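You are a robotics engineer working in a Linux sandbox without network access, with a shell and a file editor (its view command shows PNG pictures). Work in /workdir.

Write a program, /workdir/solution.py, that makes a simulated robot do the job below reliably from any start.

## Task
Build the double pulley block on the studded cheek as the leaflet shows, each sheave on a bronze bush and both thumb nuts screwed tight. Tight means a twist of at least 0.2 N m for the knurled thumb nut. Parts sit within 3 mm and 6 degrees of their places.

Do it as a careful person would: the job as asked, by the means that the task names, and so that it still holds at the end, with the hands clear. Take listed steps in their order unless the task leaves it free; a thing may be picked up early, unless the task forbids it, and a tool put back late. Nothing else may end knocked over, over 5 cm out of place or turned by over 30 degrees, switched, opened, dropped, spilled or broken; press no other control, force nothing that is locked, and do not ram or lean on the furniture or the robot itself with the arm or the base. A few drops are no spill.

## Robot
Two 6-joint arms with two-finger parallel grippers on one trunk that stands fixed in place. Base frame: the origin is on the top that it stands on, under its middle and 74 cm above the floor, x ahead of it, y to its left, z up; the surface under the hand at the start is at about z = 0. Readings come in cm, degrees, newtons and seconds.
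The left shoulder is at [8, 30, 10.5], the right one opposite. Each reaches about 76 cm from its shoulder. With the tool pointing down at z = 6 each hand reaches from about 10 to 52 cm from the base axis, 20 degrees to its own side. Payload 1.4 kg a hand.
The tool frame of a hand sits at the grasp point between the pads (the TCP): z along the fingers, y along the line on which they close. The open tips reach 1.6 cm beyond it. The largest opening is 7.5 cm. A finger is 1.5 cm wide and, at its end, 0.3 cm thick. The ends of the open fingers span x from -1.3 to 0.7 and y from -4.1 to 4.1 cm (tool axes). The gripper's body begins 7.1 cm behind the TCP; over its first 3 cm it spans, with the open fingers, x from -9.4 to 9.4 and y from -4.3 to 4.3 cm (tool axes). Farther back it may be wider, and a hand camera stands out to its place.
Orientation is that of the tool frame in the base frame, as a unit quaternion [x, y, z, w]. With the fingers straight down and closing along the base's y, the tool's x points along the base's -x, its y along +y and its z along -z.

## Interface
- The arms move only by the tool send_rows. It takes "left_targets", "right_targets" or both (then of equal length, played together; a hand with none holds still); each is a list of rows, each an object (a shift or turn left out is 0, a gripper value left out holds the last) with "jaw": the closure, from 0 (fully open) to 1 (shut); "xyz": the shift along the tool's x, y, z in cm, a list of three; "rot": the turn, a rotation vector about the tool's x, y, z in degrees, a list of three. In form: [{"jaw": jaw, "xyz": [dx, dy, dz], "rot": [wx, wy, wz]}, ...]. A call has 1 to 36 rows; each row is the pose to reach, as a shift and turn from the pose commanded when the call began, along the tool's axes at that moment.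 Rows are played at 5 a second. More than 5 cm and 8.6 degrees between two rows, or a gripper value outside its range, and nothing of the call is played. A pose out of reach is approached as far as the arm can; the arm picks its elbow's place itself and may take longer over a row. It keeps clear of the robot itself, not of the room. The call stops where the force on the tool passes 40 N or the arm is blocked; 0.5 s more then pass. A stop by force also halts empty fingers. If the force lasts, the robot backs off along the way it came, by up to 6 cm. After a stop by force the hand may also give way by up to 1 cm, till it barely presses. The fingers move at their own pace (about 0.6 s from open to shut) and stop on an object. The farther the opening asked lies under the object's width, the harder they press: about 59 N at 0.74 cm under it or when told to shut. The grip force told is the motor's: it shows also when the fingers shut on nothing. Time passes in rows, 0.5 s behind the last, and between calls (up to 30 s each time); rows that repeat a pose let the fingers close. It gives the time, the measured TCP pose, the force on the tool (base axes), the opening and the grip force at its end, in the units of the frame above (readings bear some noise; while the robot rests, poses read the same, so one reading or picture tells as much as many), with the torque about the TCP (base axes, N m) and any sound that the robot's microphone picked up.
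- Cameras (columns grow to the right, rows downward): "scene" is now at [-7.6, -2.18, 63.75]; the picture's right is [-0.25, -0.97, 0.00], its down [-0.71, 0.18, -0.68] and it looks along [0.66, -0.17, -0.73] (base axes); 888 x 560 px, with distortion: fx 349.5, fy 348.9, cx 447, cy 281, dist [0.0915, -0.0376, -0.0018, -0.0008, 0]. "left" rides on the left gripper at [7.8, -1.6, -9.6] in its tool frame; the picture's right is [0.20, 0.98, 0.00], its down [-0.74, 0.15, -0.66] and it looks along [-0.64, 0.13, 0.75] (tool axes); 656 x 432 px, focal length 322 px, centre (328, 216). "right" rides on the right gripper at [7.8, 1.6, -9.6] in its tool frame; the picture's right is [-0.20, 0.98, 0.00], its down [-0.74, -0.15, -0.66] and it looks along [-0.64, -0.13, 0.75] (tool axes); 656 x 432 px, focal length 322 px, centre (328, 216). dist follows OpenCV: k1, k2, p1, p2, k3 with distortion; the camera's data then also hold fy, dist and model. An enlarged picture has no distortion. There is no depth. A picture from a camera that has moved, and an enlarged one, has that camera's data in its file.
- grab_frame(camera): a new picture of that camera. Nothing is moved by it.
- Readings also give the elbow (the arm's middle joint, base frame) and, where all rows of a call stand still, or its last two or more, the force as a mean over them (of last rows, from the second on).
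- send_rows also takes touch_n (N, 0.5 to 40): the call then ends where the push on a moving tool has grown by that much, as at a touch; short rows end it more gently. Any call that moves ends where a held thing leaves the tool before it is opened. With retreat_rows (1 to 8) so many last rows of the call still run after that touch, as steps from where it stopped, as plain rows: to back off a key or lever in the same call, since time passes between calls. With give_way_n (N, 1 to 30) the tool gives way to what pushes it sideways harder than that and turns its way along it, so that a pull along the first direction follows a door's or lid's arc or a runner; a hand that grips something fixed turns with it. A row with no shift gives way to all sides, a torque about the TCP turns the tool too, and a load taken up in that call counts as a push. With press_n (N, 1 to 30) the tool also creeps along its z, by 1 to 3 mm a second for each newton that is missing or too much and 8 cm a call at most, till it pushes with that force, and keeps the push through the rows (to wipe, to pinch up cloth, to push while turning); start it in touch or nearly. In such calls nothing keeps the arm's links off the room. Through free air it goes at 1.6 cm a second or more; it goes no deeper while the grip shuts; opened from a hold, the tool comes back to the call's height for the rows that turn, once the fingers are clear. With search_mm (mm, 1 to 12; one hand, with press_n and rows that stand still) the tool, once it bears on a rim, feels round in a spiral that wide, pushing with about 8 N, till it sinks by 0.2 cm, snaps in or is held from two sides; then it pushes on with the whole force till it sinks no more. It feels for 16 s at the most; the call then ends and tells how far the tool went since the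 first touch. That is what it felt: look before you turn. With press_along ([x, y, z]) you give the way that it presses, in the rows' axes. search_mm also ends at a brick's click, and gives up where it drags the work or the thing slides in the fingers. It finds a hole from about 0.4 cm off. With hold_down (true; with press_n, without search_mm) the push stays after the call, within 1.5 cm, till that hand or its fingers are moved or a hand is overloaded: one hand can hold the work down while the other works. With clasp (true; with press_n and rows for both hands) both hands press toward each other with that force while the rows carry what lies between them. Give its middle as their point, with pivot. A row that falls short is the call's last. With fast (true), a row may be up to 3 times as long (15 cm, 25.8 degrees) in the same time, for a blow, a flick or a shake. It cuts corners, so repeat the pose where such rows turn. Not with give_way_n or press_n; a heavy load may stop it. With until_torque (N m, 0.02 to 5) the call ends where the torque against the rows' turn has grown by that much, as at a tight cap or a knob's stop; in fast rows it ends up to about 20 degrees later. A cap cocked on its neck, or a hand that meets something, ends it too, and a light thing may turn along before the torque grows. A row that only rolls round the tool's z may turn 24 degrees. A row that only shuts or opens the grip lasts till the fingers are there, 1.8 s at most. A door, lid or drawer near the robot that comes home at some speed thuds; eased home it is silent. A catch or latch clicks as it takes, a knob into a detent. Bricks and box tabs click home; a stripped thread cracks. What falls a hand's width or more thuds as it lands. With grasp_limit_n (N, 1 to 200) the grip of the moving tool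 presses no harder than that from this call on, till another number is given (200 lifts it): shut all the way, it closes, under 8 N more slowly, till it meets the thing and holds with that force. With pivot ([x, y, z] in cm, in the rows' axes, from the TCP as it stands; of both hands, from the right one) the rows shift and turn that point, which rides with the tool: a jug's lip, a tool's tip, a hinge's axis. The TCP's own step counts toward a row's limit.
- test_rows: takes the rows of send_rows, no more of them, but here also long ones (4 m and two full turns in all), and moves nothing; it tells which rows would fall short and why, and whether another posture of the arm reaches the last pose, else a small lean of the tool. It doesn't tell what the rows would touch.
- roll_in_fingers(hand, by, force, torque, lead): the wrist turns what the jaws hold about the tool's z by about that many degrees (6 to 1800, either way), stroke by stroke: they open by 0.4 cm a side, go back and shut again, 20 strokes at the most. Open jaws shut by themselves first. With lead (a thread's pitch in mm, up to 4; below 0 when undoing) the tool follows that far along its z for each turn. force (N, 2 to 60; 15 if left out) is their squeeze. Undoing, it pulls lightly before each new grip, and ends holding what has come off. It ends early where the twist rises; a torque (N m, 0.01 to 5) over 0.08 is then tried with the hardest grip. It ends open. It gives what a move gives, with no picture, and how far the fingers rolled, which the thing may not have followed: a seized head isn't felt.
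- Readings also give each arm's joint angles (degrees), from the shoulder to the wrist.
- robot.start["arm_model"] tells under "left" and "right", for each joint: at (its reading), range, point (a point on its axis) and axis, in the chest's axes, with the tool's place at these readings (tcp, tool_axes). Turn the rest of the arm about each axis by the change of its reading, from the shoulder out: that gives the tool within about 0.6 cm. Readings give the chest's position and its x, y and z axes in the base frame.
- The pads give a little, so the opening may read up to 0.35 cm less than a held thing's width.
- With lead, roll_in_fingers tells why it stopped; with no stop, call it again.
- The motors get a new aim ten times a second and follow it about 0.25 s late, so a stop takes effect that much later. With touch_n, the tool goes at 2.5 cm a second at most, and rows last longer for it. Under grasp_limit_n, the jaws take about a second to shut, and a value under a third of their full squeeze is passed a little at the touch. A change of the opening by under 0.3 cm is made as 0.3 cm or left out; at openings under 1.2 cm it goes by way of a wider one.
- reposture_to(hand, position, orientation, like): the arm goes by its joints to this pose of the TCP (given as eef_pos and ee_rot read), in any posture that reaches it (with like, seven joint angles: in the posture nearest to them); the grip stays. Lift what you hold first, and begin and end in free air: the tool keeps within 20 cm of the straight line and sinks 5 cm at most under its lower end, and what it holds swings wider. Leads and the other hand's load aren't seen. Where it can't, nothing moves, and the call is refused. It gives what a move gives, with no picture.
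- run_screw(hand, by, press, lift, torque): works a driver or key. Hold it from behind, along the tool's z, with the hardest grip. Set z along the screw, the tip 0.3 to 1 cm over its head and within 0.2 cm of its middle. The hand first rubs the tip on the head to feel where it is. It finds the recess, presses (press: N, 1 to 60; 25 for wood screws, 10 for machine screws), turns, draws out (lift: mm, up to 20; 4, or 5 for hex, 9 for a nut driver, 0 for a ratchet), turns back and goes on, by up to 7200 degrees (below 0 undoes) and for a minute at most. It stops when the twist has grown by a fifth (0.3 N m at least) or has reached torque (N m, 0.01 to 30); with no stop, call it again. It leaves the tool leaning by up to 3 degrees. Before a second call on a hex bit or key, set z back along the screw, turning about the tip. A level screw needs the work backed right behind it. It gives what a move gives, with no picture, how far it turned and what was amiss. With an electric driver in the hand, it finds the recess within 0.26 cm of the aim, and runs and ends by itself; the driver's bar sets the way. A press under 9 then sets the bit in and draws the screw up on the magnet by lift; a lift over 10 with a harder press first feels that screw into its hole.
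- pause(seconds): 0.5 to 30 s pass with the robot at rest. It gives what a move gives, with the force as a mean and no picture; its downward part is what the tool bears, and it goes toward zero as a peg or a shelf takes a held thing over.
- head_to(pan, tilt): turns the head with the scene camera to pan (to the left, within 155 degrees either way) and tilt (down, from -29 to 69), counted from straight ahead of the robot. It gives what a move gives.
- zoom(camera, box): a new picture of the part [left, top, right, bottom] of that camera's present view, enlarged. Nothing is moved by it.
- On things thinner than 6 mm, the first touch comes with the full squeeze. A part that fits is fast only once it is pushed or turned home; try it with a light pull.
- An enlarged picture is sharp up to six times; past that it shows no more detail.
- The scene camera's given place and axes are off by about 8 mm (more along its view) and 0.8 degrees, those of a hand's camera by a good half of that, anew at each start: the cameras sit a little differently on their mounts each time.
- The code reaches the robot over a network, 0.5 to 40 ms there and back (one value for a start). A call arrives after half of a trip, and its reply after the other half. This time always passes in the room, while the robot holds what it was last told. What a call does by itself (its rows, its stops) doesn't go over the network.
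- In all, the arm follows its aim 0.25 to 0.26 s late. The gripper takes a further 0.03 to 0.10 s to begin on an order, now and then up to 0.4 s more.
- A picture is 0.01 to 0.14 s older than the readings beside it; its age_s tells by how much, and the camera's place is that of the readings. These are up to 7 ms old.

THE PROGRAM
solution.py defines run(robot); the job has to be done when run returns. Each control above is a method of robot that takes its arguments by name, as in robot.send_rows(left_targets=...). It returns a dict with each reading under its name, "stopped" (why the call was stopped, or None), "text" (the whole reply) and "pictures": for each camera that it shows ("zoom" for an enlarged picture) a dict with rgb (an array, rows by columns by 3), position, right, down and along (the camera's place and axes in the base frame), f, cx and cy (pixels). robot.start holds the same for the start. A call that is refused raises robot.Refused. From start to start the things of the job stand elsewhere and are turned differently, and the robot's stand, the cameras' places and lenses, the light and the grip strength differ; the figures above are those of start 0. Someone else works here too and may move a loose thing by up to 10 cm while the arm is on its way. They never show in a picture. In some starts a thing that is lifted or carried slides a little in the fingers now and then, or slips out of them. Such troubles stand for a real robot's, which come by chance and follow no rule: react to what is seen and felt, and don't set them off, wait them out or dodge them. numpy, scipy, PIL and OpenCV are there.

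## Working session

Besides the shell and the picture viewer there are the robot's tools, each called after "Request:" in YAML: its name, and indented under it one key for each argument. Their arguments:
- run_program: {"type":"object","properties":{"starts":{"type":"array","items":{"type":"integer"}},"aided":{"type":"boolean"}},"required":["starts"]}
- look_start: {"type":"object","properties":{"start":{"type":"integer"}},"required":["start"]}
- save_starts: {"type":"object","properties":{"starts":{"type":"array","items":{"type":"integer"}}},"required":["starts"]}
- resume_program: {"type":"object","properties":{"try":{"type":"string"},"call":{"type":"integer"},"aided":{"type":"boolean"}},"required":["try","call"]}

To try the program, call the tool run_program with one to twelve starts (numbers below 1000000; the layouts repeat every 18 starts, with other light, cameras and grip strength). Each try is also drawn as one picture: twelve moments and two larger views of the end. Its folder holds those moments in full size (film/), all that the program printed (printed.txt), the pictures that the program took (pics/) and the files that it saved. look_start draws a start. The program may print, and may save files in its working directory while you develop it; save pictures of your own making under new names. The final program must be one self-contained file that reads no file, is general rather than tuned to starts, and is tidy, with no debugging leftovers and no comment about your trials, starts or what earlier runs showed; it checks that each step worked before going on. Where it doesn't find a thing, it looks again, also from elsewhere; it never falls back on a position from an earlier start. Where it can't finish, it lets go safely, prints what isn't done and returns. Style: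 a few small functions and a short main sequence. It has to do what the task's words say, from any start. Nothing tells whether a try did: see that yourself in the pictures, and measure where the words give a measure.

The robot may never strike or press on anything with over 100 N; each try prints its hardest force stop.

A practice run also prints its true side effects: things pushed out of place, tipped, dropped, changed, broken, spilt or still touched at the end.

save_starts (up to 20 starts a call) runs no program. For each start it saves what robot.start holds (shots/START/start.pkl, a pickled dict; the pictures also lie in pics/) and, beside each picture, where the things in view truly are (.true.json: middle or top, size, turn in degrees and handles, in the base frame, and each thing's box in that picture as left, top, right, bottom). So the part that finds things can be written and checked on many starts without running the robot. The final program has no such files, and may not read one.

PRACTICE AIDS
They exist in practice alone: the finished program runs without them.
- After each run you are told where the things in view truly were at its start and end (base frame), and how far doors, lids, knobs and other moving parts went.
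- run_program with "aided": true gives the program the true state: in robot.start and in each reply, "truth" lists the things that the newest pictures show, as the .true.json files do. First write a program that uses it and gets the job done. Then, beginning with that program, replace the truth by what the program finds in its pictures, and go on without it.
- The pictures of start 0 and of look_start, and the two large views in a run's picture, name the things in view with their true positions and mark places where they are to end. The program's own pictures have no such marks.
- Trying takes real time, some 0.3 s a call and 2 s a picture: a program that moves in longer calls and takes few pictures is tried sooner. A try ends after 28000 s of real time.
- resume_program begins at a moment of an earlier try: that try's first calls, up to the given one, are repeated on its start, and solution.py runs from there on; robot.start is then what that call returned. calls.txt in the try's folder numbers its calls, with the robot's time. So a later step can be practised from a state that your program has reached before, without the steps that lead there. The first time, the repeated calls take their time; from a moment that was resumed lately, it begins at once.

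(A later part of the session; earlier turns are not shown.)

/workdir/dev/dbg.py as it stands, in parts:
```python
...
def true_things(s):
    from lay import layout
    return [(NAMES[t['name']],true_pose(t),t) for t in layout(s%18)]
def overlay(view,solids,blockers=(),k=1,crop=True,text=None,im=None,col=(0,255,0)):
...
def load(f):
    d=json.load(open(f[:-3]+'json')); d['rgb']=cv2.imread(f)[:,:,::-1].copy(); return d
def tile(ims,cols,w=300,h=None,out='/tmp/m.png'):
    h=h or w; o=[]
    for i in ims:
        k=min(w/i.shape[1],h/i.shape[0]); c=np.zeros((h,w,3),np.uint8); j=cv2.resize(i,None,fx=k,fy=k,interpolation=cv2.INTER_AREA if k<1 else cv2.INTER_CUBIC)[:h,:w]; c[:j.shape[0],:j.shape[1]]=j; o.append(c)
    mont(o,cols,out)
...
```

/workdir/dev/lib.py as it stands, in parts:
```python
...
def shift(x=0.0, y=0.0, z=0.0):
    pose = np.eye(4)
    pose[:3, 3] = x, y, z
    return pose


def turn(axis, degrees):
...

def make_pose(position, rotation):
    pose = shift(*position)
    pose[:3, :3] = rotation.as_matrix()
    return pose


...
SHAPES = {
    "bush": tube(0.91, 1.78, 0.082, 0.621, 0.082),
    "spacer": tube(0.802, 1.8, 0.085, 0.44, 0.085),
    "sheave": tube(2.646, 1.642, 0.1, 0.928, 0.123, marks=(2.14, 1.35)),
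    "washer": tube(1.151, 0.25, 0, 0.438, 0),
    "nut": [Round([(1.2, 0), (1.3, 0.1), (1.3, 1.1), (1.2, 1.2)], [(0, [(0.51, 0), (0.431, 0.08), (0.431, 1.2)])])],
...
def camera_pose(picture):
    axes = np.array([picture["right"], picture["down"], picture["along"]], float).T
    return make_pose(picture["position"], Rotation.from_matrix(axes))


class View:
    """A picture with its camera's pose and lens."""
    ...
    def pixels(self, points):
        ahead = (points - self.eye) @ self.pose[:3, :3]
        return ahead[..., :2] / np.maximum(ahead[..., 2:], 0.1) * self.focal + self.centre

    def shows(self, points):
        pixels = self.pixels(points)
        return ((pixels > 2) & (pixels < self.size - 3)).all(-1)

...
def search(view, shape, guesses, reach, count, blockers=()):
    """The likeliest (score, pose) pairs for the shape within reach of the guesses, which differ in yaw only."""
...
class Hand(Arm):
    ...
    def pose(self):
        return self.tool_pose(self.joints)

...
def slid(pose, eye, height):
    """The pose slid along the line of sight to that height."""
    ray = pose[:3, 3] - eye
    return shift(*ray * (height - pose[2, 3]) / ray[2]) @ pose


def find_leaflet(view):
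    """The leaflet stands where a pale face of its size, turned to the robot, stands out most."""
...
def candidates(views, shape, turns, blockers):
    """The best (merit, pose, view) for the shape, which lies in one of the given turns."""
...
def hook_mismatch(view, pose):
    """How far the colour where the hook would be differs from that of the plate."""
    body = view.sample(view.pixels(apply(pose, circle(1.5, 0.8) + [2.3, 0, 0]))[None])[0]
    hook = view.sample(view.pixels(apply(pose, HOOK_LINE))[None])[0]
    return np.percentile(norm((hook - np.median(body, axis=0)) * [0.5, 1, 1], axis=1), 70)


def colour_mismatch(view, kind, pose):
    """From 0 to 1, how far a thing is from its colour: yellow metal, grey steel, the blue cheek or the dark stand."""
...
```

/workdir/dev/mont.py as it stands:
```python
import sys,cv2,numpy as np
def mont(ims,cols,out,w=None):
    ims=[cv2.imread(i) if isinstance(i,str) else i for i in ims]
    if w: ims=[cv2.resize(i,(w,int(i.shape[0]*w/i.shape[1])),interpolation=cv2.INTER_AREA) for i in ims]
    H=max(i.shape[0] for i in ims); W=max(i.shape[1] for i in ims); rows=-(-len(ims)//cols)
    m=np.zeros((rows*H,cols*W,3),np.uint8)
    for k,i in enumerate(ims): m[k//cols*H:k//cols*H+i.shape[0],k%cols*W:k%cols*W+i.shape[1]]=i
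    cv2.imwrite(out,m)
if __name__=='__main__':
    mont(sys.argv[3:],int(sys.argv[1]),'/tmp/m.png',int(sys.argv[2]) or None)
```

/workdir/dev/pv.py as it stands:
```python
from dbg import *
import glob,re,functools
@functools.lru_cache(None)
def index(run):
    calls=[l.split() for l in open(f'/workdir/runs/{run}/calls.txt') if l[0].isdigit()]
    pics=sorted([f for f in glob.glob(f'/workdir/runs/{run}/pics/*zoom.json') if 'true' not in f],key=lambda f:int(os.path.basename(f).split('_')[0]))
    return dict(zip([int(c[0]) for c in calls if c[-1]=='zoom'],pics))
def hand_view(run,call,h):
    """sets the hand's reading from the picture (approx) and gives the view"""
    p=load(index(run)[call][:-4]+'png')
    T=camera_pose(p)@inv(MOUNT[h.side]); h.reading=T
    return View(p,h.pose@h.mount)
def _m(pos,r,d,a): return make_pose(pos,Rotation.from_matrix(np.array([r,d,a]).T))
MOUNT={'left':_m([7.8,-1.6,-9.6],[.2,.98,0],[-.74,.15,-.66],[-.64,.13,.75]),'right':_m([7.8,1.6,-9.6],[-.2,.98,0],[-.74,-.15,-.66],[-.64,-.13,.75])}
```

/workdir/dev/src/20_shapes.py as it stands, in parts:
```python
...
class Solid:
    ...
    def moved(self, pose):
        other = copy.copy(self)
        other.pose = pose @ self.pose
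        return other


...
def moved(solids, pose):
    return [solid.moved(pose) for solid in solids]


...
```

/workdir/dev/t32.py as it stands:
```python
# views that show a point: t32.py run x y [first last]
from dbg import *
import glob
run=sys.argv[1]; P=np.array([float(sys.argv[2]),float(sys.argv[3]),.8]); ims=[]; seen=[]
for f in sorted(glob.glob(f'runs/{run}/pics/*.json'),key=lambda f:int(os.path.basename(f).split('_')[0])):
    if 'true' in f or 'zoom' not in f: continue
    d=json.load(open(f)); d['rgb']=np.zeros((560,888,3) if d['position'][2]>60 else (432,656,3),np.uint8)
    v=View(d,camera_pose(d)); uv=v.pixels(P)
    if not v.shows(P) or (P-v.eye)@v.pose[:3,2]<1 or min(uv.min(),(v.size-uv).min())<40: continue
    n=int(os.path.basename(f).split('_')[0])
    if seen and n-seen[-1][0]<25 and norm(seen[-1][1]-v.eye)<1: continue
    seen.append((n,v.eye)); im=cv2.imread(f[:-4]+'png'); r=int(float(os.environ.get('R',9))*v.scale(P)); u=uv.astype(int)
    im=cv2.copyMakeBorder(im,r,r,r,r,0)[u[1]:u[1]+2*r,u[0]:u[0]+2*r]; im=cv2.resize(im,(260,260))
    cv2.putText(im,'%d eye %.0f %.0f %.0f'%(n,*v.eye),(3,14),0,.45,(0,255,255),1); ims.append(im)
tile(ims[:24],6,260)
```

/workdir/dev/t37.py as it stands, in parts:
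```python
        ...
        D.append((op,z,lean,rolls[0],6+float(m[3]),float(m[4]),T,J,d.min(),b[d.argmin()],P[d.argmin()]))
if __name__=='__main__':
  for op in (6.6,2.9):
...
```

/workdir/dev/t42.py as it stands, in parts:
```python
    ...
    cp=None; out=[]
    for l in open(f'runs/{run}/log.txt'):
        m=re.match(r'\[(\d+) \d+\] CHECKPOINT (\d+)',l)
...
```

Request:
run_program:
  starts: [133,135,140,134,128,143,136,144]
  aided: true

```text
start 133: the program ran to its end; ended at 1851 s after 1593 calls; force stops 0; side effects: none; picture: runs/039_start133/film.png
truly, at the start (base frame, cm): studded cheek middle [44.6, -39.0, 3.9], turned -63.0 degrees; hook plate middle [56.2, -32.8, 2.2], turned -45.0 degrees; top cheek middle [60.8, -24.5, 2.2], turned -45.0 degrees; bronze bush middle [60.9, -15.3, 0.9], turned -79.0 degrees; rope sheave middle [37.1, -9.4, 0.8], turned -88.0 degrees; steel spacer middle [38.0, 9.0, 0.9], turned 34.0 degrees; steel spacer middle [27.3, -10.2, 0.9], turned 90.0 degrees; bronze bush middle [35.0, -16.3, 0.9], turned -28.0 degrees; rope sheave middle [26.1, -1.2, 0.8], turned -29.0 degrees; steel spacer middle [17.1, 15.0, 0.9], turned -155.0 degrees; steel spacer middle [21.7, 15.5, 0.9], turned -42.0 degrees; thick washer middle [44.9, -0.4, 2.3], turned -45.0 degrees; thick washer middle [48.5, -3.3, 1.6], turned -39.0 degrees; knurled thumb nut middle [23.3, -21.3, 0.6], turned 93.0 degrees; knurled thumb nut middle [44.4, -14.3, 0.6], turned -137.0 degrees; pulley leaflet middle [56.7, 15.0, 13.3], turned -44.0 degrees
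truly, at the end (base frame, cm): studded cheek middle [16.2, -5.0, 3.9], turned 51.0 degrees; hook plate middle [18.4, -2.3, 3.0], turned 51.0 degrees; top cheek middle [16.2, -5.0, 5.6], turned 51.0 degrees; rope sheave middle [16.1, -4.9, 4.2], turned -66.0 degrees; steel spacer middle [13.2, -8.6, 4.3], turned -92.0 degrees; thick washer middle [19.1, -1.3, 6.1], turned 68.0 degrees; knurled thumb nut middle [19.1, -1.3, 6.8], turned 83.0 degrees; knurled thumb nut middle [13.2, -8.6, 6.8], turned -137.0 degrees
[638] Setback: no hook plate is to be seen
[1593] The block is built and both nuts are tight.

start 135: the program ran to its end; ended at 1407 s after 907 calls; force stops 0; side effects: none; picture: runs/039_start135/film.png
truly, at the start (base frame, cm): studded cheek middle [34.3, -42.4, 3.9], turned -81.0 degrees; hook plate middle [56.2, -47.0, 2.2], turned -45.0 degrees; top cheek middle [60.0, -39.3, 2.2], turned -41.0 degrees; bronze bush middle [22.4, -1.5, 0.9], turned 148.0 degrees; rope sheave middle [29.6, -27.1, 0.8], turned -72.0 degrees; steel spacer middle [37.3, -12.4, 0.9], turned 139.0 degrees; steel spacer middle [46.4, -6.9, 0.9], turned -71.0 degrees; bronze bush middle [32.7, -7.5, 0.9], turned 177.0 degrees; rope sheave middle [11.3, 4.5, 0.8], turned -46.0 degrees; steel spacer middle [20.7, -18.9, 0.9], turned 86.0 degrees; steel spacer middle [32.0, -2.1, 0.9], turned 131.0 degrees; thick washer middle [46.6, -15.3, 0.9], turned -42.0 degrees; thick washer middle [49.1, -18.7, 2.3], turned -45.0 degrees; knurled thumb nut middle [72.5, -30.7, 0.6], turned 103.0 degrees; knurled thumb nut middle [45.7, -24.7, 0.6], turned 170.0 degrees; pulley leaflet middle [58.7, -1.1, 13.3], turned -46.0 degrees
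truly, at the end (base frame, cm): studded cheek middle [19.3, -7.9, 3.9], turned 1.0 degrees; hook plate middle [22.7, -7.9, 3.0], turned 2.0 degrees; top cheek middle [19.4, -8.0, 5.6], turned 1.0 degrees; thick washer middle [24.0, -7.8, 6.1], turned 9.0 degrees; knurled thumb nut middle [14.6, -8.0, 6.8], turned 131.0 degrees; knurled thumb nut middle [24.0, -7.8, 6.8], turned 175.0 degrees
[308] Setback: the sheave is not where it was
[472] Setback: the washer is not where it was
[907] The block is built and both nuts are tight.

start 140: the program ran to its end; ended at 1446 s after 912 calls; force stops 0; side effects: none; picture: runs/039_start140/film.png
truly, at the start (base frame, cm): studded cheek middle [3.3, -51.5, 3.9], turned 156.0 degrees; hook plate middle [27.6, -62.9, 2.2], turned -93.0 degrees; top cheek middle [35.7, -60.3, 2.2], turned -90.0 degrees; bronze bush middle [39.9, -19.8, 0.9], turned 167.0 degrees; rope sheave middle [13.8, -39.7, 0.8], turned -28.0 degrees; steel spacer middle [21.0, -19.6, 0.9], turned -21.0 degrees; steel spacer middle [15.8, -17.8, 0.9], turned 103.0 degrees; bronze bush middle [14.1, -13.4, 0.9], turned 77.0 degrees; rope sheave middle [54.3, -11.6, 0.8], turned 11.0 degrees; steel spacer middle [42.6, 3.1, 0.9], turned 176.0 degrees; steel spacer middle [33.6, -9.9, 0.9], turned 131.0 degrees; thick washer middle [41.7, -33.4, 1.6], turned -107.0 degrees; thick washer middle [41.5, -38.0, 2.3], turned -90.0 degrees; knurled thumb nut middle [20.0, -57.8, 0.6], turned 180.0 degrees; knurled thumb nut middle [34.4, -45.7, 0.6], turned 44.0 degrees; pulley leaflet middle [60.7, -42.5, 13.3], turned -89.0 degrees
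truly, at the end (base frame, cm): studded cheek middle [18.3, -1.1, 3.9], turned -105.0 degrees; hook plate middle [19.1, 2.2, 3.0], turned 75.0 degrees; top cheek middle [18.2, -1.1, 5.6], turned 74.0 degrees; rope sheave middle [18.2, -1.1, 4.2], turned 55.0 degrees; rope sheave middle [18.2, -1.1, 1.6], turned 62.0 degrees; knurled thumb nut middle [17.1, -5.6, 6.8], turned -95.0 degrees; knurled thumb nut middle [19.5, 3.4, 6.8], turned 38.0 degrees
[158] Setback: the sheave is not where it was
[480] Setback: the washer is not where it was
[912] The block is built and both nuts are tight.

start 134: the program ran to its end; ended at 1301 s after 779 calls; force stops 0; side effects: none; picture: runs/039_start134/film.png
truly, at the start (base frame, cm): studded cheek middle [41.9, -24.2, 3.9], turned 59.0 degrees; hook plate middle [59.7, -36.4, 2.2], turned -45.0 degrees; top cheek middle [64.0, -28.9, 2.2], turned -44.0 degrees; bronze bush middle [34.7, -15.6, 0.9], turned 104.0 degrees; rope sheave middle [14.8, 1.3, 0.8], turned -123.0 degrees; steel spacer middle [39.2, -8.7, 0.9], turned 91.0 degrees; steel spacer middle [38.0, -1.1, 0.9], turned 113.0 degrees; bronze bush middle [50.6, -17.3, 0.9], turned 172.0 degrees; rope sheave middle [23.2, 15.6, 0.8], turned -80.0 degrees; steel spacer middle [41.2, -12.6, 0.9], turned 138.0 degrees; steel spacer middle [14.1, 21.7, 0.9], turned -10.0 degrees; thick washer middle [52.7, -8.1, 2.3], turned -45.0 degrees; knurled thumb nut middle [31.5, -9.7, 0.6], turned 156.0 degrees; knurled thumb nut middle [52.1, -44.7, 0.6], turned 136.0 degrees; pulley leaflet middle [64.3, 6.0, 13.3], turned -46.0 degrees
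truly, at the end (base frame, cm): studded cheek middle [24.6, 0.0, 3.9], turned 70.0 degrees; hook plate middle [25.7, 3.1, 3.0], turned 70.0 degrees; top cheek middle [24.6, 0.0, 5.6], turned 70.0 degrees; rope sheave middle [24.5, 0.0, 1.6], turned -150.0 degrees; rope sheave middle [24.6, -0.1, 4.2], turned 88.0 degrees; thick washer middle [26.1, 4.4, 6.1], turned -5.0 degrees; knurled thumb nut middle [26.1, 4.4, 6.8], turned 153.0 degrees; knurled thumb nut middle [23.0, -4.5, 6.8], turned -71.0 degrees
[779] The block is built and both nuts are tight.

start 128: the program ran to its end; ended at 1281 s after 810 calls; force stops 0; side effects: none; picture: runs/039_start128/film.png
truly, at the start (base frame, cm): studded cheek middle [27.9, -1.2, 3.9], turned 144.0 degrees; hook plate middle [59.7, -36.4, 2.2], turned -45.0 degrees; top cheek middle [64.3, -28.0, 2.2], turned -45.0 degrees; bronze bush middle [40.6, -13.3, 0.9], turned -36.0 degrees; rope sheave middle [47.6, -17.1, 0.8], turned 114.0 degrees; steel spacer middle [35.7, -25.9, 0.9], turned -11.0 degrees; steel spacer middle [19.9, 6.9, 0.9], turned 149.0 degrees; bronze bush middle [8.4, 1.4, 0.9], turned 166.0 degrees; rope sheave middle [32.5, 10.3, 0.8], turned -126.0 degrees; steel spacer middle [50.3, 0.0, 0.9], turned 179.0 degrees; steel spacer middle [44.1, -1.0, 0.9], turned 102.0 degrees; thick washer middle [49.2, -5.5, 0.9], turned -41.0 degrees; thick washer middle [52.7, -8.1, 2.3], turned -45.0 degrees; knurled thumb nut middle [22.3, -21.0, 0.6], turned -71.0 degrees; knurled thumb nut middle [50.2, -25.5, 0.6], turned 65.0 degrees; pulley leaflet middle [62.2, 7.4, 13.3], turned -43.0 degrees
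truly, at the end (base frame, cm): studded cheek middle [23.9, -0.6, 3.9], turned -138.0 degrees; hook plate middle [26.4, 1.7, 3.0], turned 42.0 degrees; top cheek middle [23.8, -0.6, 5.6], turned 41.0 degrees; thick washer middle [27.3, 2.5, 6.1], turned -28.0 degrees; knurled thumb nut middle [27.4, 2.6, 6.8], turned -20.0 degrees; knurled thumb nut middle [20.4, -3.7, 6.8], turned 144.0 degrees
[810] The block is built and both nuts are tight.

start 143: the program ran to its end; ended at 1354 s after 836 calls; force stops 0; side effects: none; picture: runs/039_start143/film.png
truly, at the start (base frame, cm): studded cheek middle [37.4, -37.1, 3.9], turned 153.0 degrees; hook plate middle [52.6, -29.3, 2.2], turned -45.0 degrees; top cheek middle [57.3, -20.9, 2.2], turned -45.0 degrees; bronze bush middle [24.4, -8.3, 0.9], turned 54.0 degrees; rope sheave middle [11.2, -0.9, 0.8], turned 27.0 degrees; steel spacer middle [4.5, 12.2, 0.9], turned -81.0 degrees; steel spacer middle [6.4, 3.6, 0.9], turned 161.0 degrees; bronze bush middle [32.2, 11.2, 0.9], turned -45.0 degrees; rope sheave middle [32.4, -9.0, 0.8], turned -26.0 degrees; steel spacer middle [22.1, -0.4, 0.9], turned 83.0 degrees; steel spacer middle [21.8, 13.0, 0.9], turned -91.0 degrees; thick washer middle [41.4, 3.2, 2.3], turned -45.0 degrees; thick washer middle [45.6, -1.1, 2.3], turned -45.0 degrees; knurled thumb nut middle [31.6, 3.0, 0.6], turned -70.0 degrees; knurled thumb nut middle [16.1, -15.8, 0.6], turned 143.0 degrees; pulley leaflet middle [57.9, 13.2, 13.3], turned -44.0 degrees
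truly, at the end (base frame, cm): studded cheek middle [15.9, 7.5, 3.9], turned 132.0 degrees; hook plate middle [18.2, 5.0, 3.0], turned -48.0 degrees; top cheek middle [16.0, 7.5, 5.6], turned 132.0 degrees; rope sheave middle [15.9, 7.5, 1.6], turned 60.0 degrees; steel spacer middle [19.1, 4.1, 4.3], turned 144.0 degrees; bronze bush middle [15.9, 7.5, 1.7], turned -62.0 degrees; rope sheave middle [15.9, 7.6, 4.2], turned -118.0 degrees; thick washer middle [19.1, 4.0, 6.1], turned 169.0 degrees; knurled thumb nut middle [19.1, 4.0, 6.8], turned 158.0 degrees; knurled thumb nut middle [12.8, 11.0, 6.8], turned 20.0 degrees
[204] Setback: the spacer is not where it was
[836] The block is built and both nuts are tight.

start 136: the program ran to its end; ended at 1259 s after 764 calls; force stops 0; side effects: none; picture: runs/039_start136/film.png
truly, at the start (base frame, cm): studded cheek middle [29.3, -6.1, 3.9], turned -122.0 degrees; hook plate middle [52.8, -29.0, 2.2], turned -46.0 degrees; top cheek middle [57.3, -20.9, 2.2], turned -45.0 degrees; bronze bush middle [22.8, -13.5, 0.9], turned 34.0 degrees; rope sheave middle [21.3, 10.0, 0.8], turned 17.0 degrees; steel spacer middle [35.0, -21.6, 0.9], turned 48.0 degrees; steel spacer middle [12.6, -5.9, 0.9], turned 46.0 degrees; bronze bush middle [39.4, 26.7, 0.9], turned -65.0 degrees; rope sheave middle [12.7, 16.2, 0.8], turned 178.0 degrees; steel spacer middle [33.8, 16.9, 0.9], turned 24.0 degrees; steel spacer middle [36.7, 11.2, 0.9], turned 26.0 degrees; thick washer middle [41.4, 3.2, 2.3], turned -45.0 degrees; thick washer middle [44.2, 0.0, 0.9], turned -64.0 degrees; knurled thumb nut middle [31.3, -15.6, 0.6], turned 155.0 degrees; knurled thumb nut middle [34.4, -32.4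, 0.6], turned 25.0 degrees; pulley leaflet middle [60.2, 10.2, 13.3], turned -45.0 degrees
truly, at the end (base frame, cm): studded cheek middle [25.3, -1.7, 3.9], turned -138.0 degrees; hook plate middle [27.8, 0.5, 3.0], turned 41.0 degrees; top cheek middle [25.3, -1.7, 5.6], turned 41.0 degrees; rope sheave middle [25.3, -1.7, 1.6], turned -10.0 degrees; bronze bush middle [25.3, -1.7, 4.3], turned 169.0 degrees; rope sheave middle [25.3, -1.7, 4.2], turned 74.0 degrees; steel spacer middle [28.8, 1.4, 4.3], turned 97.0 degrees; steel spacer middle [21.8, -4.8, 1.7], turned -85.0 degrees; thick washer middle [28.8, 1.4, 6.1], turned -44.0 degrees; knurled thumb nut middle [28.8, 1.4, 6.8], turned 106.0 degrees; knurled thumb nut middle [21.7, -4.8, 6.8], turned 44.0 degrees
[764] The block is built and both nuts are tight.

start 144: the program ran to its end; ended at 1353 s after 887 calls; force stops 0; side effects: none; picture: runs/039_start144/film.png
truly, at the start (base frame, cm): studded cheek middle [29.1, -0.1, 3.9], turned 178.0 degrees; hook plate middle [31.5, -37.9, 2.2], turned -90.0 degrees; top cheek middle [40.7, -35.3, 2.2], turned -90.0 degrees; bronze bush middle [19.9, -7.0, 0.9], turned 19.0 degrees; rope sheave middle [38.5, -13.8, 0.8], turned -9.0 degrees; steel spacer middle [51.5, -24.3, 0.9], turned -141.0 degrees; steel spacer middle [25.6, 9.7, 0.9], turned 48.0 degrees; bronze bush middle [51.7, 5.1, 0.9], turned 147.0 degrees; rope sheave middle [42.2, 29.6, 0.8], turned -131.0 degrees; steel spacer middle [42.1, 3.0, 0.9], turned -108.0 degrees; steel spacer middle [36.2, -7.0, 0.9], turned 90.0 degrees; thick washer middle [46.5, -7.0, 2.3], turned -90.0 degrees; thick washer middle [47.1, -10.9, 0.9], turned -89.0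 degrees; knurled thumb nut middle [20.9, -14.1, 0.6], turned -69.0 degrees; knurled thumb nut middle [42.5, -23.1, 0.6], turned 21.0 degrees; pulley leaflet middle [65.8, -8.9, 13.3], turned -90.0 degrees
truly, at the end (base frame, cm): studded cheek middle [29.4, 0.1, 3.9], turned 145.0 degrees; hook plate middle [32.2, -1.9, 3.0], turned -35.0 degrees; top cheek middle [29.4, 0.1, 5.6], turned -35.0 degrees; bronze bush middle [29.5, 0.1, 4.3], turned -49.0 degrees; rope sheave middle [29.4, 0.2, 4.2], turned -171.0 degrees; knurled thumb nut middle [33.3, -2.6, 6.8], turned 54.0 degrees; knurled thumb nut middle [25.6, 2.8, 6.8], turned 18.0 degrees
[887] The block is built and both nuts are tight.
```

```bash
cd /workdir; cat dev/sm.sh; grep -E 'SORT|SETBACK|STEP [0-9] ' runs/039_start133/log.txt | sed -E 's/(le|ch|st|sh|nu|wa|bu|sp)\([^)]*\)[0-9]* ?//g' | cut -c1-150 | uniq -f2 | head -40
```

```text
#!/bin/bash
# summary of runs: sm.sh 025
for d in /workdir/runs/$1*; do echo "== $(basename $d) $(grep CHECKPOINT $d/log.txt | tail -1 | cut -c1-48) | $(tail -1 $d/log.txt | cut -c1-90)"; grep -E "SETBACK|SOUND|Traceback|Error|STOPPED" $d/log.txt | grep -v "torque grew" | sed 's/attempt //; s/SETBACK //' | cut -c1-${W:-130} | head -${N:-12}; done
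[3 10] STEP 0 finding the cheek
[29 10]  SORT to(58,-23,1.8)107 
[87 91] STEP 1 placing the cheek
[106 145] STEP 2 measuring the cheek
[131 215] STEP 3 finding the parts
[155 215]  SORT to(59,-24,1.8)0 
[210 270]  SORT to(59,-24,1.8)108 
[239 295]  SORT to(59,-24,1.8)109 
[365 376]  SORT to(60,-24,1.8)152 
[513 462] STEP 4 putting on a bush
[543 509] STEP 5 putting on a sheave
[575 544] STEP 6 putting on a spacer
[601 574] STEP 7 putting on a spacer
[638 631] STEP 8 putting on a hook plate
[638 631] SETBACK no hook plate is to be seen < attempt add_part
[668 645]  SORT to(58,-23,1.8)106 
[726 698]  SORT to(58,-23,1.8)107 
[889 798]  SORT to(60,-24,1.8)152 
[1016 870]  SORT ho(52,-30,1.8)37 ra(52,-30,0.0)0 to(60,-24,1.8)152 
[1048 916] STEP 9 putting on a bush
```

View /workdir/runs/039_start140/film.png

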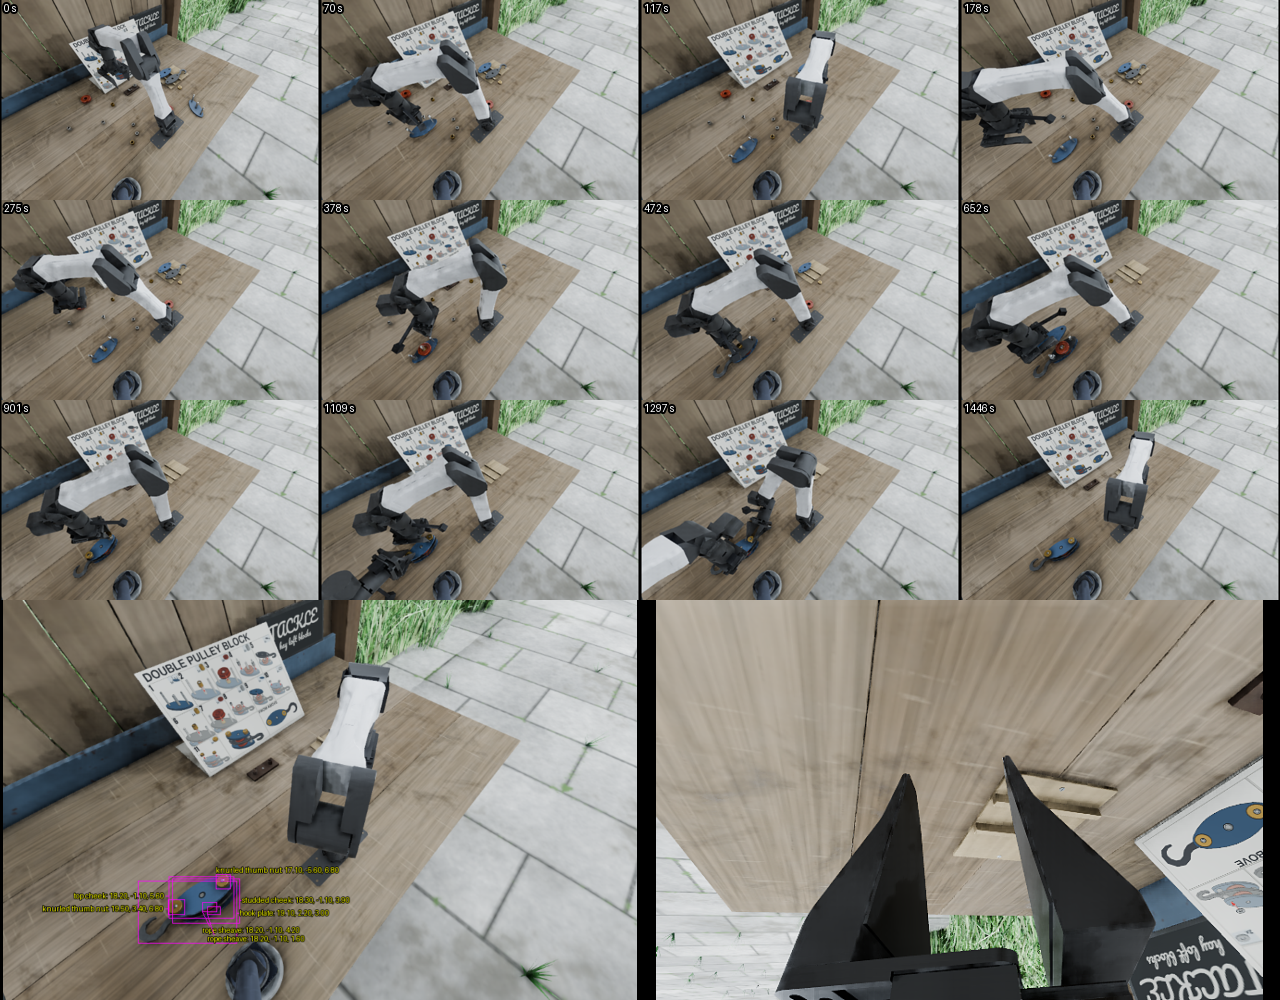

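```bash
cd /workdir && export PYTHONPATH=dev:$PYTHONPATH OMP_NUM_THREADS=1; sed -i 's/tile(ims\[:24\],6,260)/tile(ims[:int(os.environ.get("M",24))],6,260)/' dev/t32.py; M=12 R=15 python3 dev/t32.py 039_start133 56 -31
```

```text
(no output)
```

View /tmp/m.png

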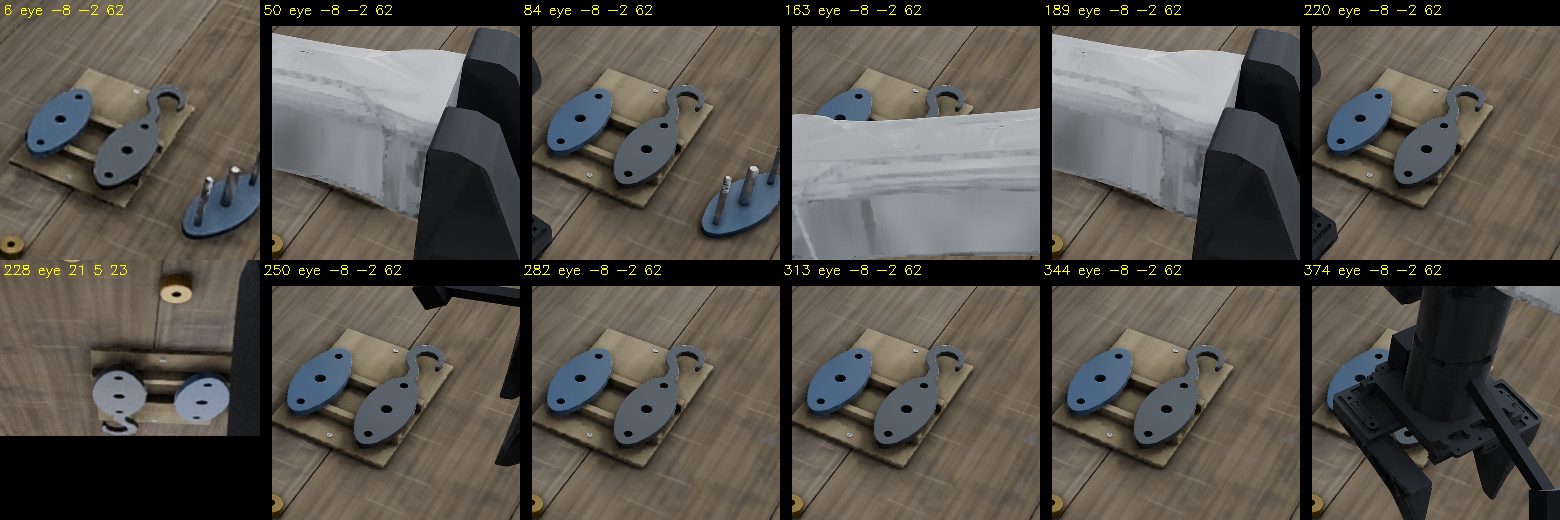

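```bash
cd /workdir && export PYTHONPATH=dev:$PYTHONPATH OMP_NUM_THREADS=1; cat > dev/t46.py <<'EOF'
# plate candidates in the first scene views: t46.py runs...
from dbg import *
import pv, lib
def scene_views(run,a,b):
    idx=pv.index(run); views=[]
    for c in range(a,b+1):
        if c in idx:
            p=load(idx[c][:-4]+'png')
            if p['position'][2]<60 or p['f']<450: continue
            v=View(p,camera_pose(p)); best=None
            for x in range(-10,71,20):
                for y in range(-80,81,20):
                    m=np.array([x,y,0.]); e=norm(v.pixels(m)-v.size/2)
                    if v.shows(m) and (best is None or e<best[0]): best=(e,m)
            views.append((best[1],10,v))
    return views
if __name__=='__main__':
  ims=[]
  for run in sys.argv[1:]:
    import re
    n=int(re.search(r'\[(\d+) \d+\]  SORT',open(f'runs/{run}/log.txt').read()).group(1))
    views=scene_views(run,4,n); turns=[shift(z=1.8)@turn('z',y) for y in range(-90,90,9)]
    C=list(candidates(views,SHAPES['top cheek'],turns,[]))
    print(run[4:],' '.join('(%.0f,%.0f)%.0f c%.0f/%.0f h%.0f'%(*p[:2,3],100*m,40*colour_mismatch(v,'top cheek',p),40*colour_mismatch(v,'hook plate',p),min(hook_mismatch(v,p),hook_mismatch(v,p@turn('z',180)))) for m,p,v in C[:6]))
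    ims+=[overlay(v,moved(SHAPES['top cheek'],p),k=1,text='%.2f'%m) for m,p,v in C[:4]]
  tile(ims[:12],4,330)
EOF
python3 dev/t46.py 039_start133 039_start135 039_start134 039_start128 039_start143 039_start136 039_start144 039_start140
```

```text
start133 (58,-23)105 c0/40 h40 (59,-23)107 c0/40 h40 (41,-36)78 c0/34 h38 (42,-36)80 c0/33 h37 (52,-29)92 c9/0 h1 (52,-30)55 c9/0 h24
start135 (53,-42)139 c2/3 h1 (59,-37)133 c0/37 h34 (32,-39)94 c0/40 h39 (59,-37)128 c0/37 h34 (33,-39)95 c0/40 h39 (32,-39)75 c0/39 h39
start134 (65,-29)160 c0/25 h35 (58,-34)149 c23/0 h1 (42,-24)106 c0/25 h37 (65,-30)120 c0/26 h35 (58,-34)115 c23/0 h1 (41,-24)93 c0/25 h37
start128 (66,-29)157 c0/19 h35 (59,-35)148 c28/0 h1 (29,-2)108 c0/40 h44 (29,-2)95 c0/40 h44 (65,-29)120 c0/18 h35 (66,-29)119 c0/18 h35
start143 (58,-21)151 c0/20 h39 (51,-27)134 c36/0 h1 (37,-36)103 c1/4 h35 (37,-37)98 c2/4 h35 (60,1)63 c40/0 h16 (37,-37)93 c1/4 h35
start136 (57,-23)146 c0/33 h40 (50,-29)134 c25/0 h1 (57,-23)126 c0/33 h39 (28,-8)101 c0/40 h48 (28,-8)103 c0/37 h43 (28,-8)97 c0/37 h43
start144 (40,-35)144 c0/40 h49 (40,-35)139 c0/40 h49 (31,-34)122 c20/0 h4 (29,0)96 c0/40 h39 (28,0)76 c0/40 h39 (40,-35)110 c0/40 h48
start140 (4,-50)100 c0/34 h18 (4,-50)92 c0/34 h17 (4,-50)92 c0/34 h18 (4,-50)78 c0/34 h18 (58,-53)57 c0/40 h33 (37,-60)69 c16/0 h3
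```

View /tmp/m.png

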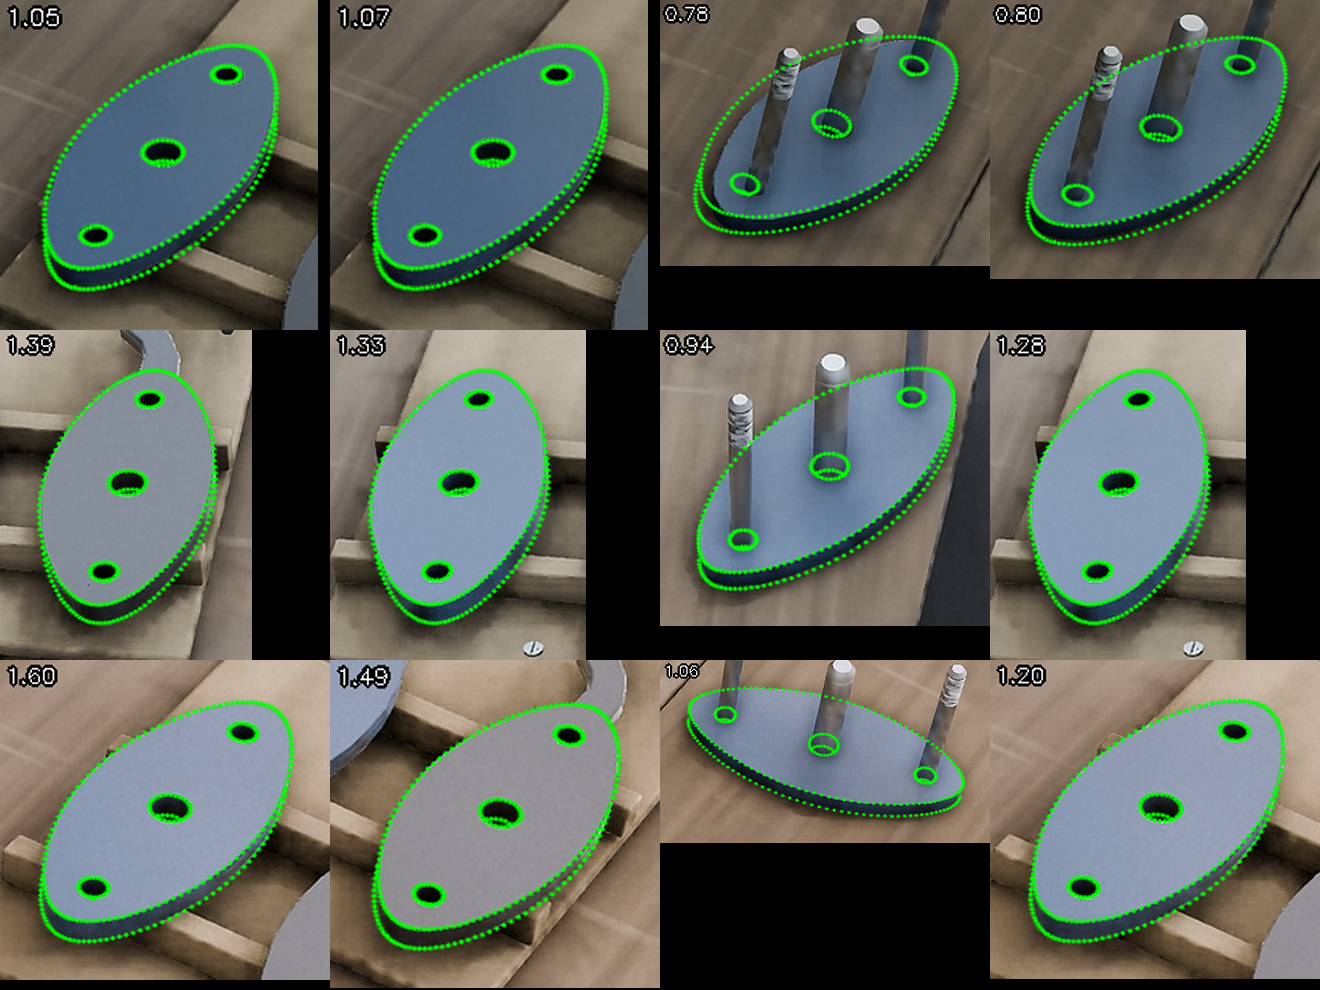

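```bash
cd /workdir && export PYTHONPATH=dev:$PYTHONPATH OMP_NUM_THREADS=1; cat > dev/t47.py <<'EOF'
from t46 import *
import re, glob
f0=lib.fit; L={}
def fit_(view,shape,*a,**k):
    o=f0(view,shape,*a,**k); L['p']=o; return o
lib.fit=fit_
for d in sorted(glob.glob('runs/039*')+glob.glob('runs/034*')+glob.glob('runs/031*')):
    run=os.path.basename(d); idx=pv.index(run); p=load(idx[min(idx)][:-4]+'png'); v=View(p,camera_pose(p))
    find_leaflet(v); P,q=L['p']; P2,q2=f0(v,[LEAFLET_FACE],P,[1.5,1.5,1.5,.5,.5,1],rounds=0)
    s=int(run.split('start')[1]); TH={k:T for k,T,_ in true_things(s)}
    n=int(re.search(r'\[(\d+) \d+\]  SORT',open(f'runs/{run}/log.txt').read()).group(1))
    o=''
    for kind,z in (('top cheek',1.8),('cheek',0)):
        T=TH[kind].copy(); T[2,3]=z; best=None
        for m,_,w in scene_views(run,4,n):
            if abs(m-T[:3,3])[:2].max()<=11:
                for _,g in search(w,SHAPES[kind],[T],5,2):
                    for dz in (-2,0,2):
                        F,qq=f0(w,SHAPES[kind],slid(g,w.eye,z+dz),[.6,.6,.6,.7,.7,1],rounds=1)
                        if best is None or qq>best[1]: best=F,qq
        if best: o+=' %s q%.2f err %s'%(kind[:2],best[1],(best[0]-T)[:3,3].round(1))
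    print(run[4:],'leaf z %.1f q%.2f  z %.1f q%.2f'%(P[2,3]-.9,q,P2[2,3]-.9,q2),((P2@shift(0,9.65))[:2,3]-TH['leaflet'][:2,3]).round(1),o,v.pose[:3,2].round(1),flush=True)
EOF
python3 dev/t47.py
```

```text
start101 leaf z -0.9 q0.70  z -0.9 q0.71 [-0.1  0.6]  to q0.90 err [-0.5  0.2 -0.3] ch q0.81 err [-1.   0.2 -0.1] [ 0.6 -0.2 -0.8]
start104 leaf z -0.3 q0.81  z -0.3 q0.86 [ 1.2 -2.3]  to q0.66 err [-1.3 -0.9  0.8] ch q0.60 err [-1.2 -0.7  0.7] [ 0.5 -0.3 -0.8]
start94 leaf z -0.1 q0.76  z -0.1 q0.77 [0.6 1.4]  to q0.89 err [ 0.6  1.  -0.3] ch q0.81 err [0.  1.1 0. ] [ 0.6 -0.1 -0.8]
start95 leaf z -0.5 q0.68  z -0.5 q0.71 [-0.4  0.8]  to q0.87 err [-0.8  0.6 -0.7] ch q0.76 err [-1.   0.8  0.2] [ 0.6 -0.2 -0.8]
start96 leaf z -0.6 q0.69  z -0.4 q0.72 [0.7 1.8]  to q0.87 err [ 1.4  1.1 -0.8] ch q0.81 err [ 1.1  1.4 -0.5] [ 0.6 -0.2 -0.8]
start98 leaf z -0.6 q0.70  z -0.3 q0.85 [-3.  -0.2]  to q0.89 err [-1.6  0.  -0.7] ch q0.85 err [-1.1 -0.2 -1. ] [ 0.5 -0.2 -0.8]
start109 leaf z 0.6 q0.75  z 0.6 q0.81 [1.1 0.1]  to q0.90 err [ 1.1 -0.3  0.7] ch q0.80 err [ 0.6 -0.1  0.6] [ 0.6 -0.1 -0.8]
start113 leaf z 0.2 q0.66  z 0.2 q0.70 [-0.2 -0.3]  to q0.88 err [-0.7 -0.5  0.8] ch q0.77 err [-0.8 -0.5  0.7] [ 0.6 -0.1 -0.8]
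start115 leaf z -1.0 q0.69  z -0.6 q0.70 [-0.4  1.3]  to q0.89 err [-0.6  1.   0.7] ch q0.86 err [-1.   0.9  1.4] [ 0.6 -0.1 -0.8]
start116 leaf z 0.8 q0.82  z 0.8 q0.85 [-2.4  0.8]  to q0.90 err [-0.7  0.9 -0.1] ch q0.88 err [-0.5  0.8 -0.3] [ 0.6 -0.1 -0.8]
start121 leaf z -0.7 q0.78  z -0.6 q0.81 [-0.1  1.2]  to q0.89 err [ 1.   0.3 -1. ] ch q0.82 err [ 0.1  0.4 -0.8] [ 0.6 -0.1 -0.8]
start122 leaf z -0.6 q0.73  z -0.5 q0.80 [-1.8 -0. ]  to q0.69 err [-0.6 -1.3 -0.7] ch q0.79 err [-0.8 -1.2 -0. ] [ 0.5 -0.3 -0.8]
start128 leaf z 0.7 q0.82  z 1.0 q0.89 [-0.4 -0.7]  to q0.90 err [ 1.  -0.7  0.5] ch q0.81 err [ 1.4 -0.4  0.1] [ 0.6  0.  -0.8]
start133 leaf z -3.0 q0.83  z -3.1 q0.85 [1.  0.4]  to q0.90 err [ 0.5  0.4 -2.9] ch q0.85 err [ 0.8  0.2 -3.2] [ 0.6 -0.1 -0.8]
start134 leaf z 0.2 q0.80  z 0.0 q0.82 [ 1.5 -0.1]  to q0.91 err [ 0.6 -0.5  0.1] ch q0.87 err [ 0.2 -0.2  0.4] [ 0.6 -0.1 -0.8]
start135 leaf z -0.8 q0.84  z -1.0 q0.86 [2.1 2.8]  to q0.90 err [-0.1  2.2 -0.8] ch q0.86 err [-0.4  2.1 -0.5] [ 0.5 -0.4 -0.8]
start136 leaf z -0.2 q0.65  z -0.3 q0.75 [ 1.6 -1. ]  to q0.89 err [-0.7 -1.9  1.1] ch q0.82 err [-1.1 -1.7  1.1] [ 0.6 -0.1 -0.8]
start140 leaf z 1.2 q0.74  z 1.3 q0.76 [0.2 1.6]  to q0.43 err [1.7 0.4 0.1] ch q0.83 err [1.1 0.7 0.2] [ 0.4 -0.4 -0.8]
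start143 leaf z -0.3 q0.77  z -0.2 q0.80 [ 0.2 -0.5]  to q0.88 err [ 0.9 -0.6 -0.7] ch q0.82 err [ 0.8 -0.4 -0.7] [ 0.6 -0.1 -0.8]
start144 leaf z -1.3 q0.66  z -1.1 q0.72 [0.  0.4]  to q0.87 err [ 0.6 -0.1 -1.6] ch q0.80 err [ 0.1  0.2 -0.8] [ 0.6 -0.1 -0.8]
```

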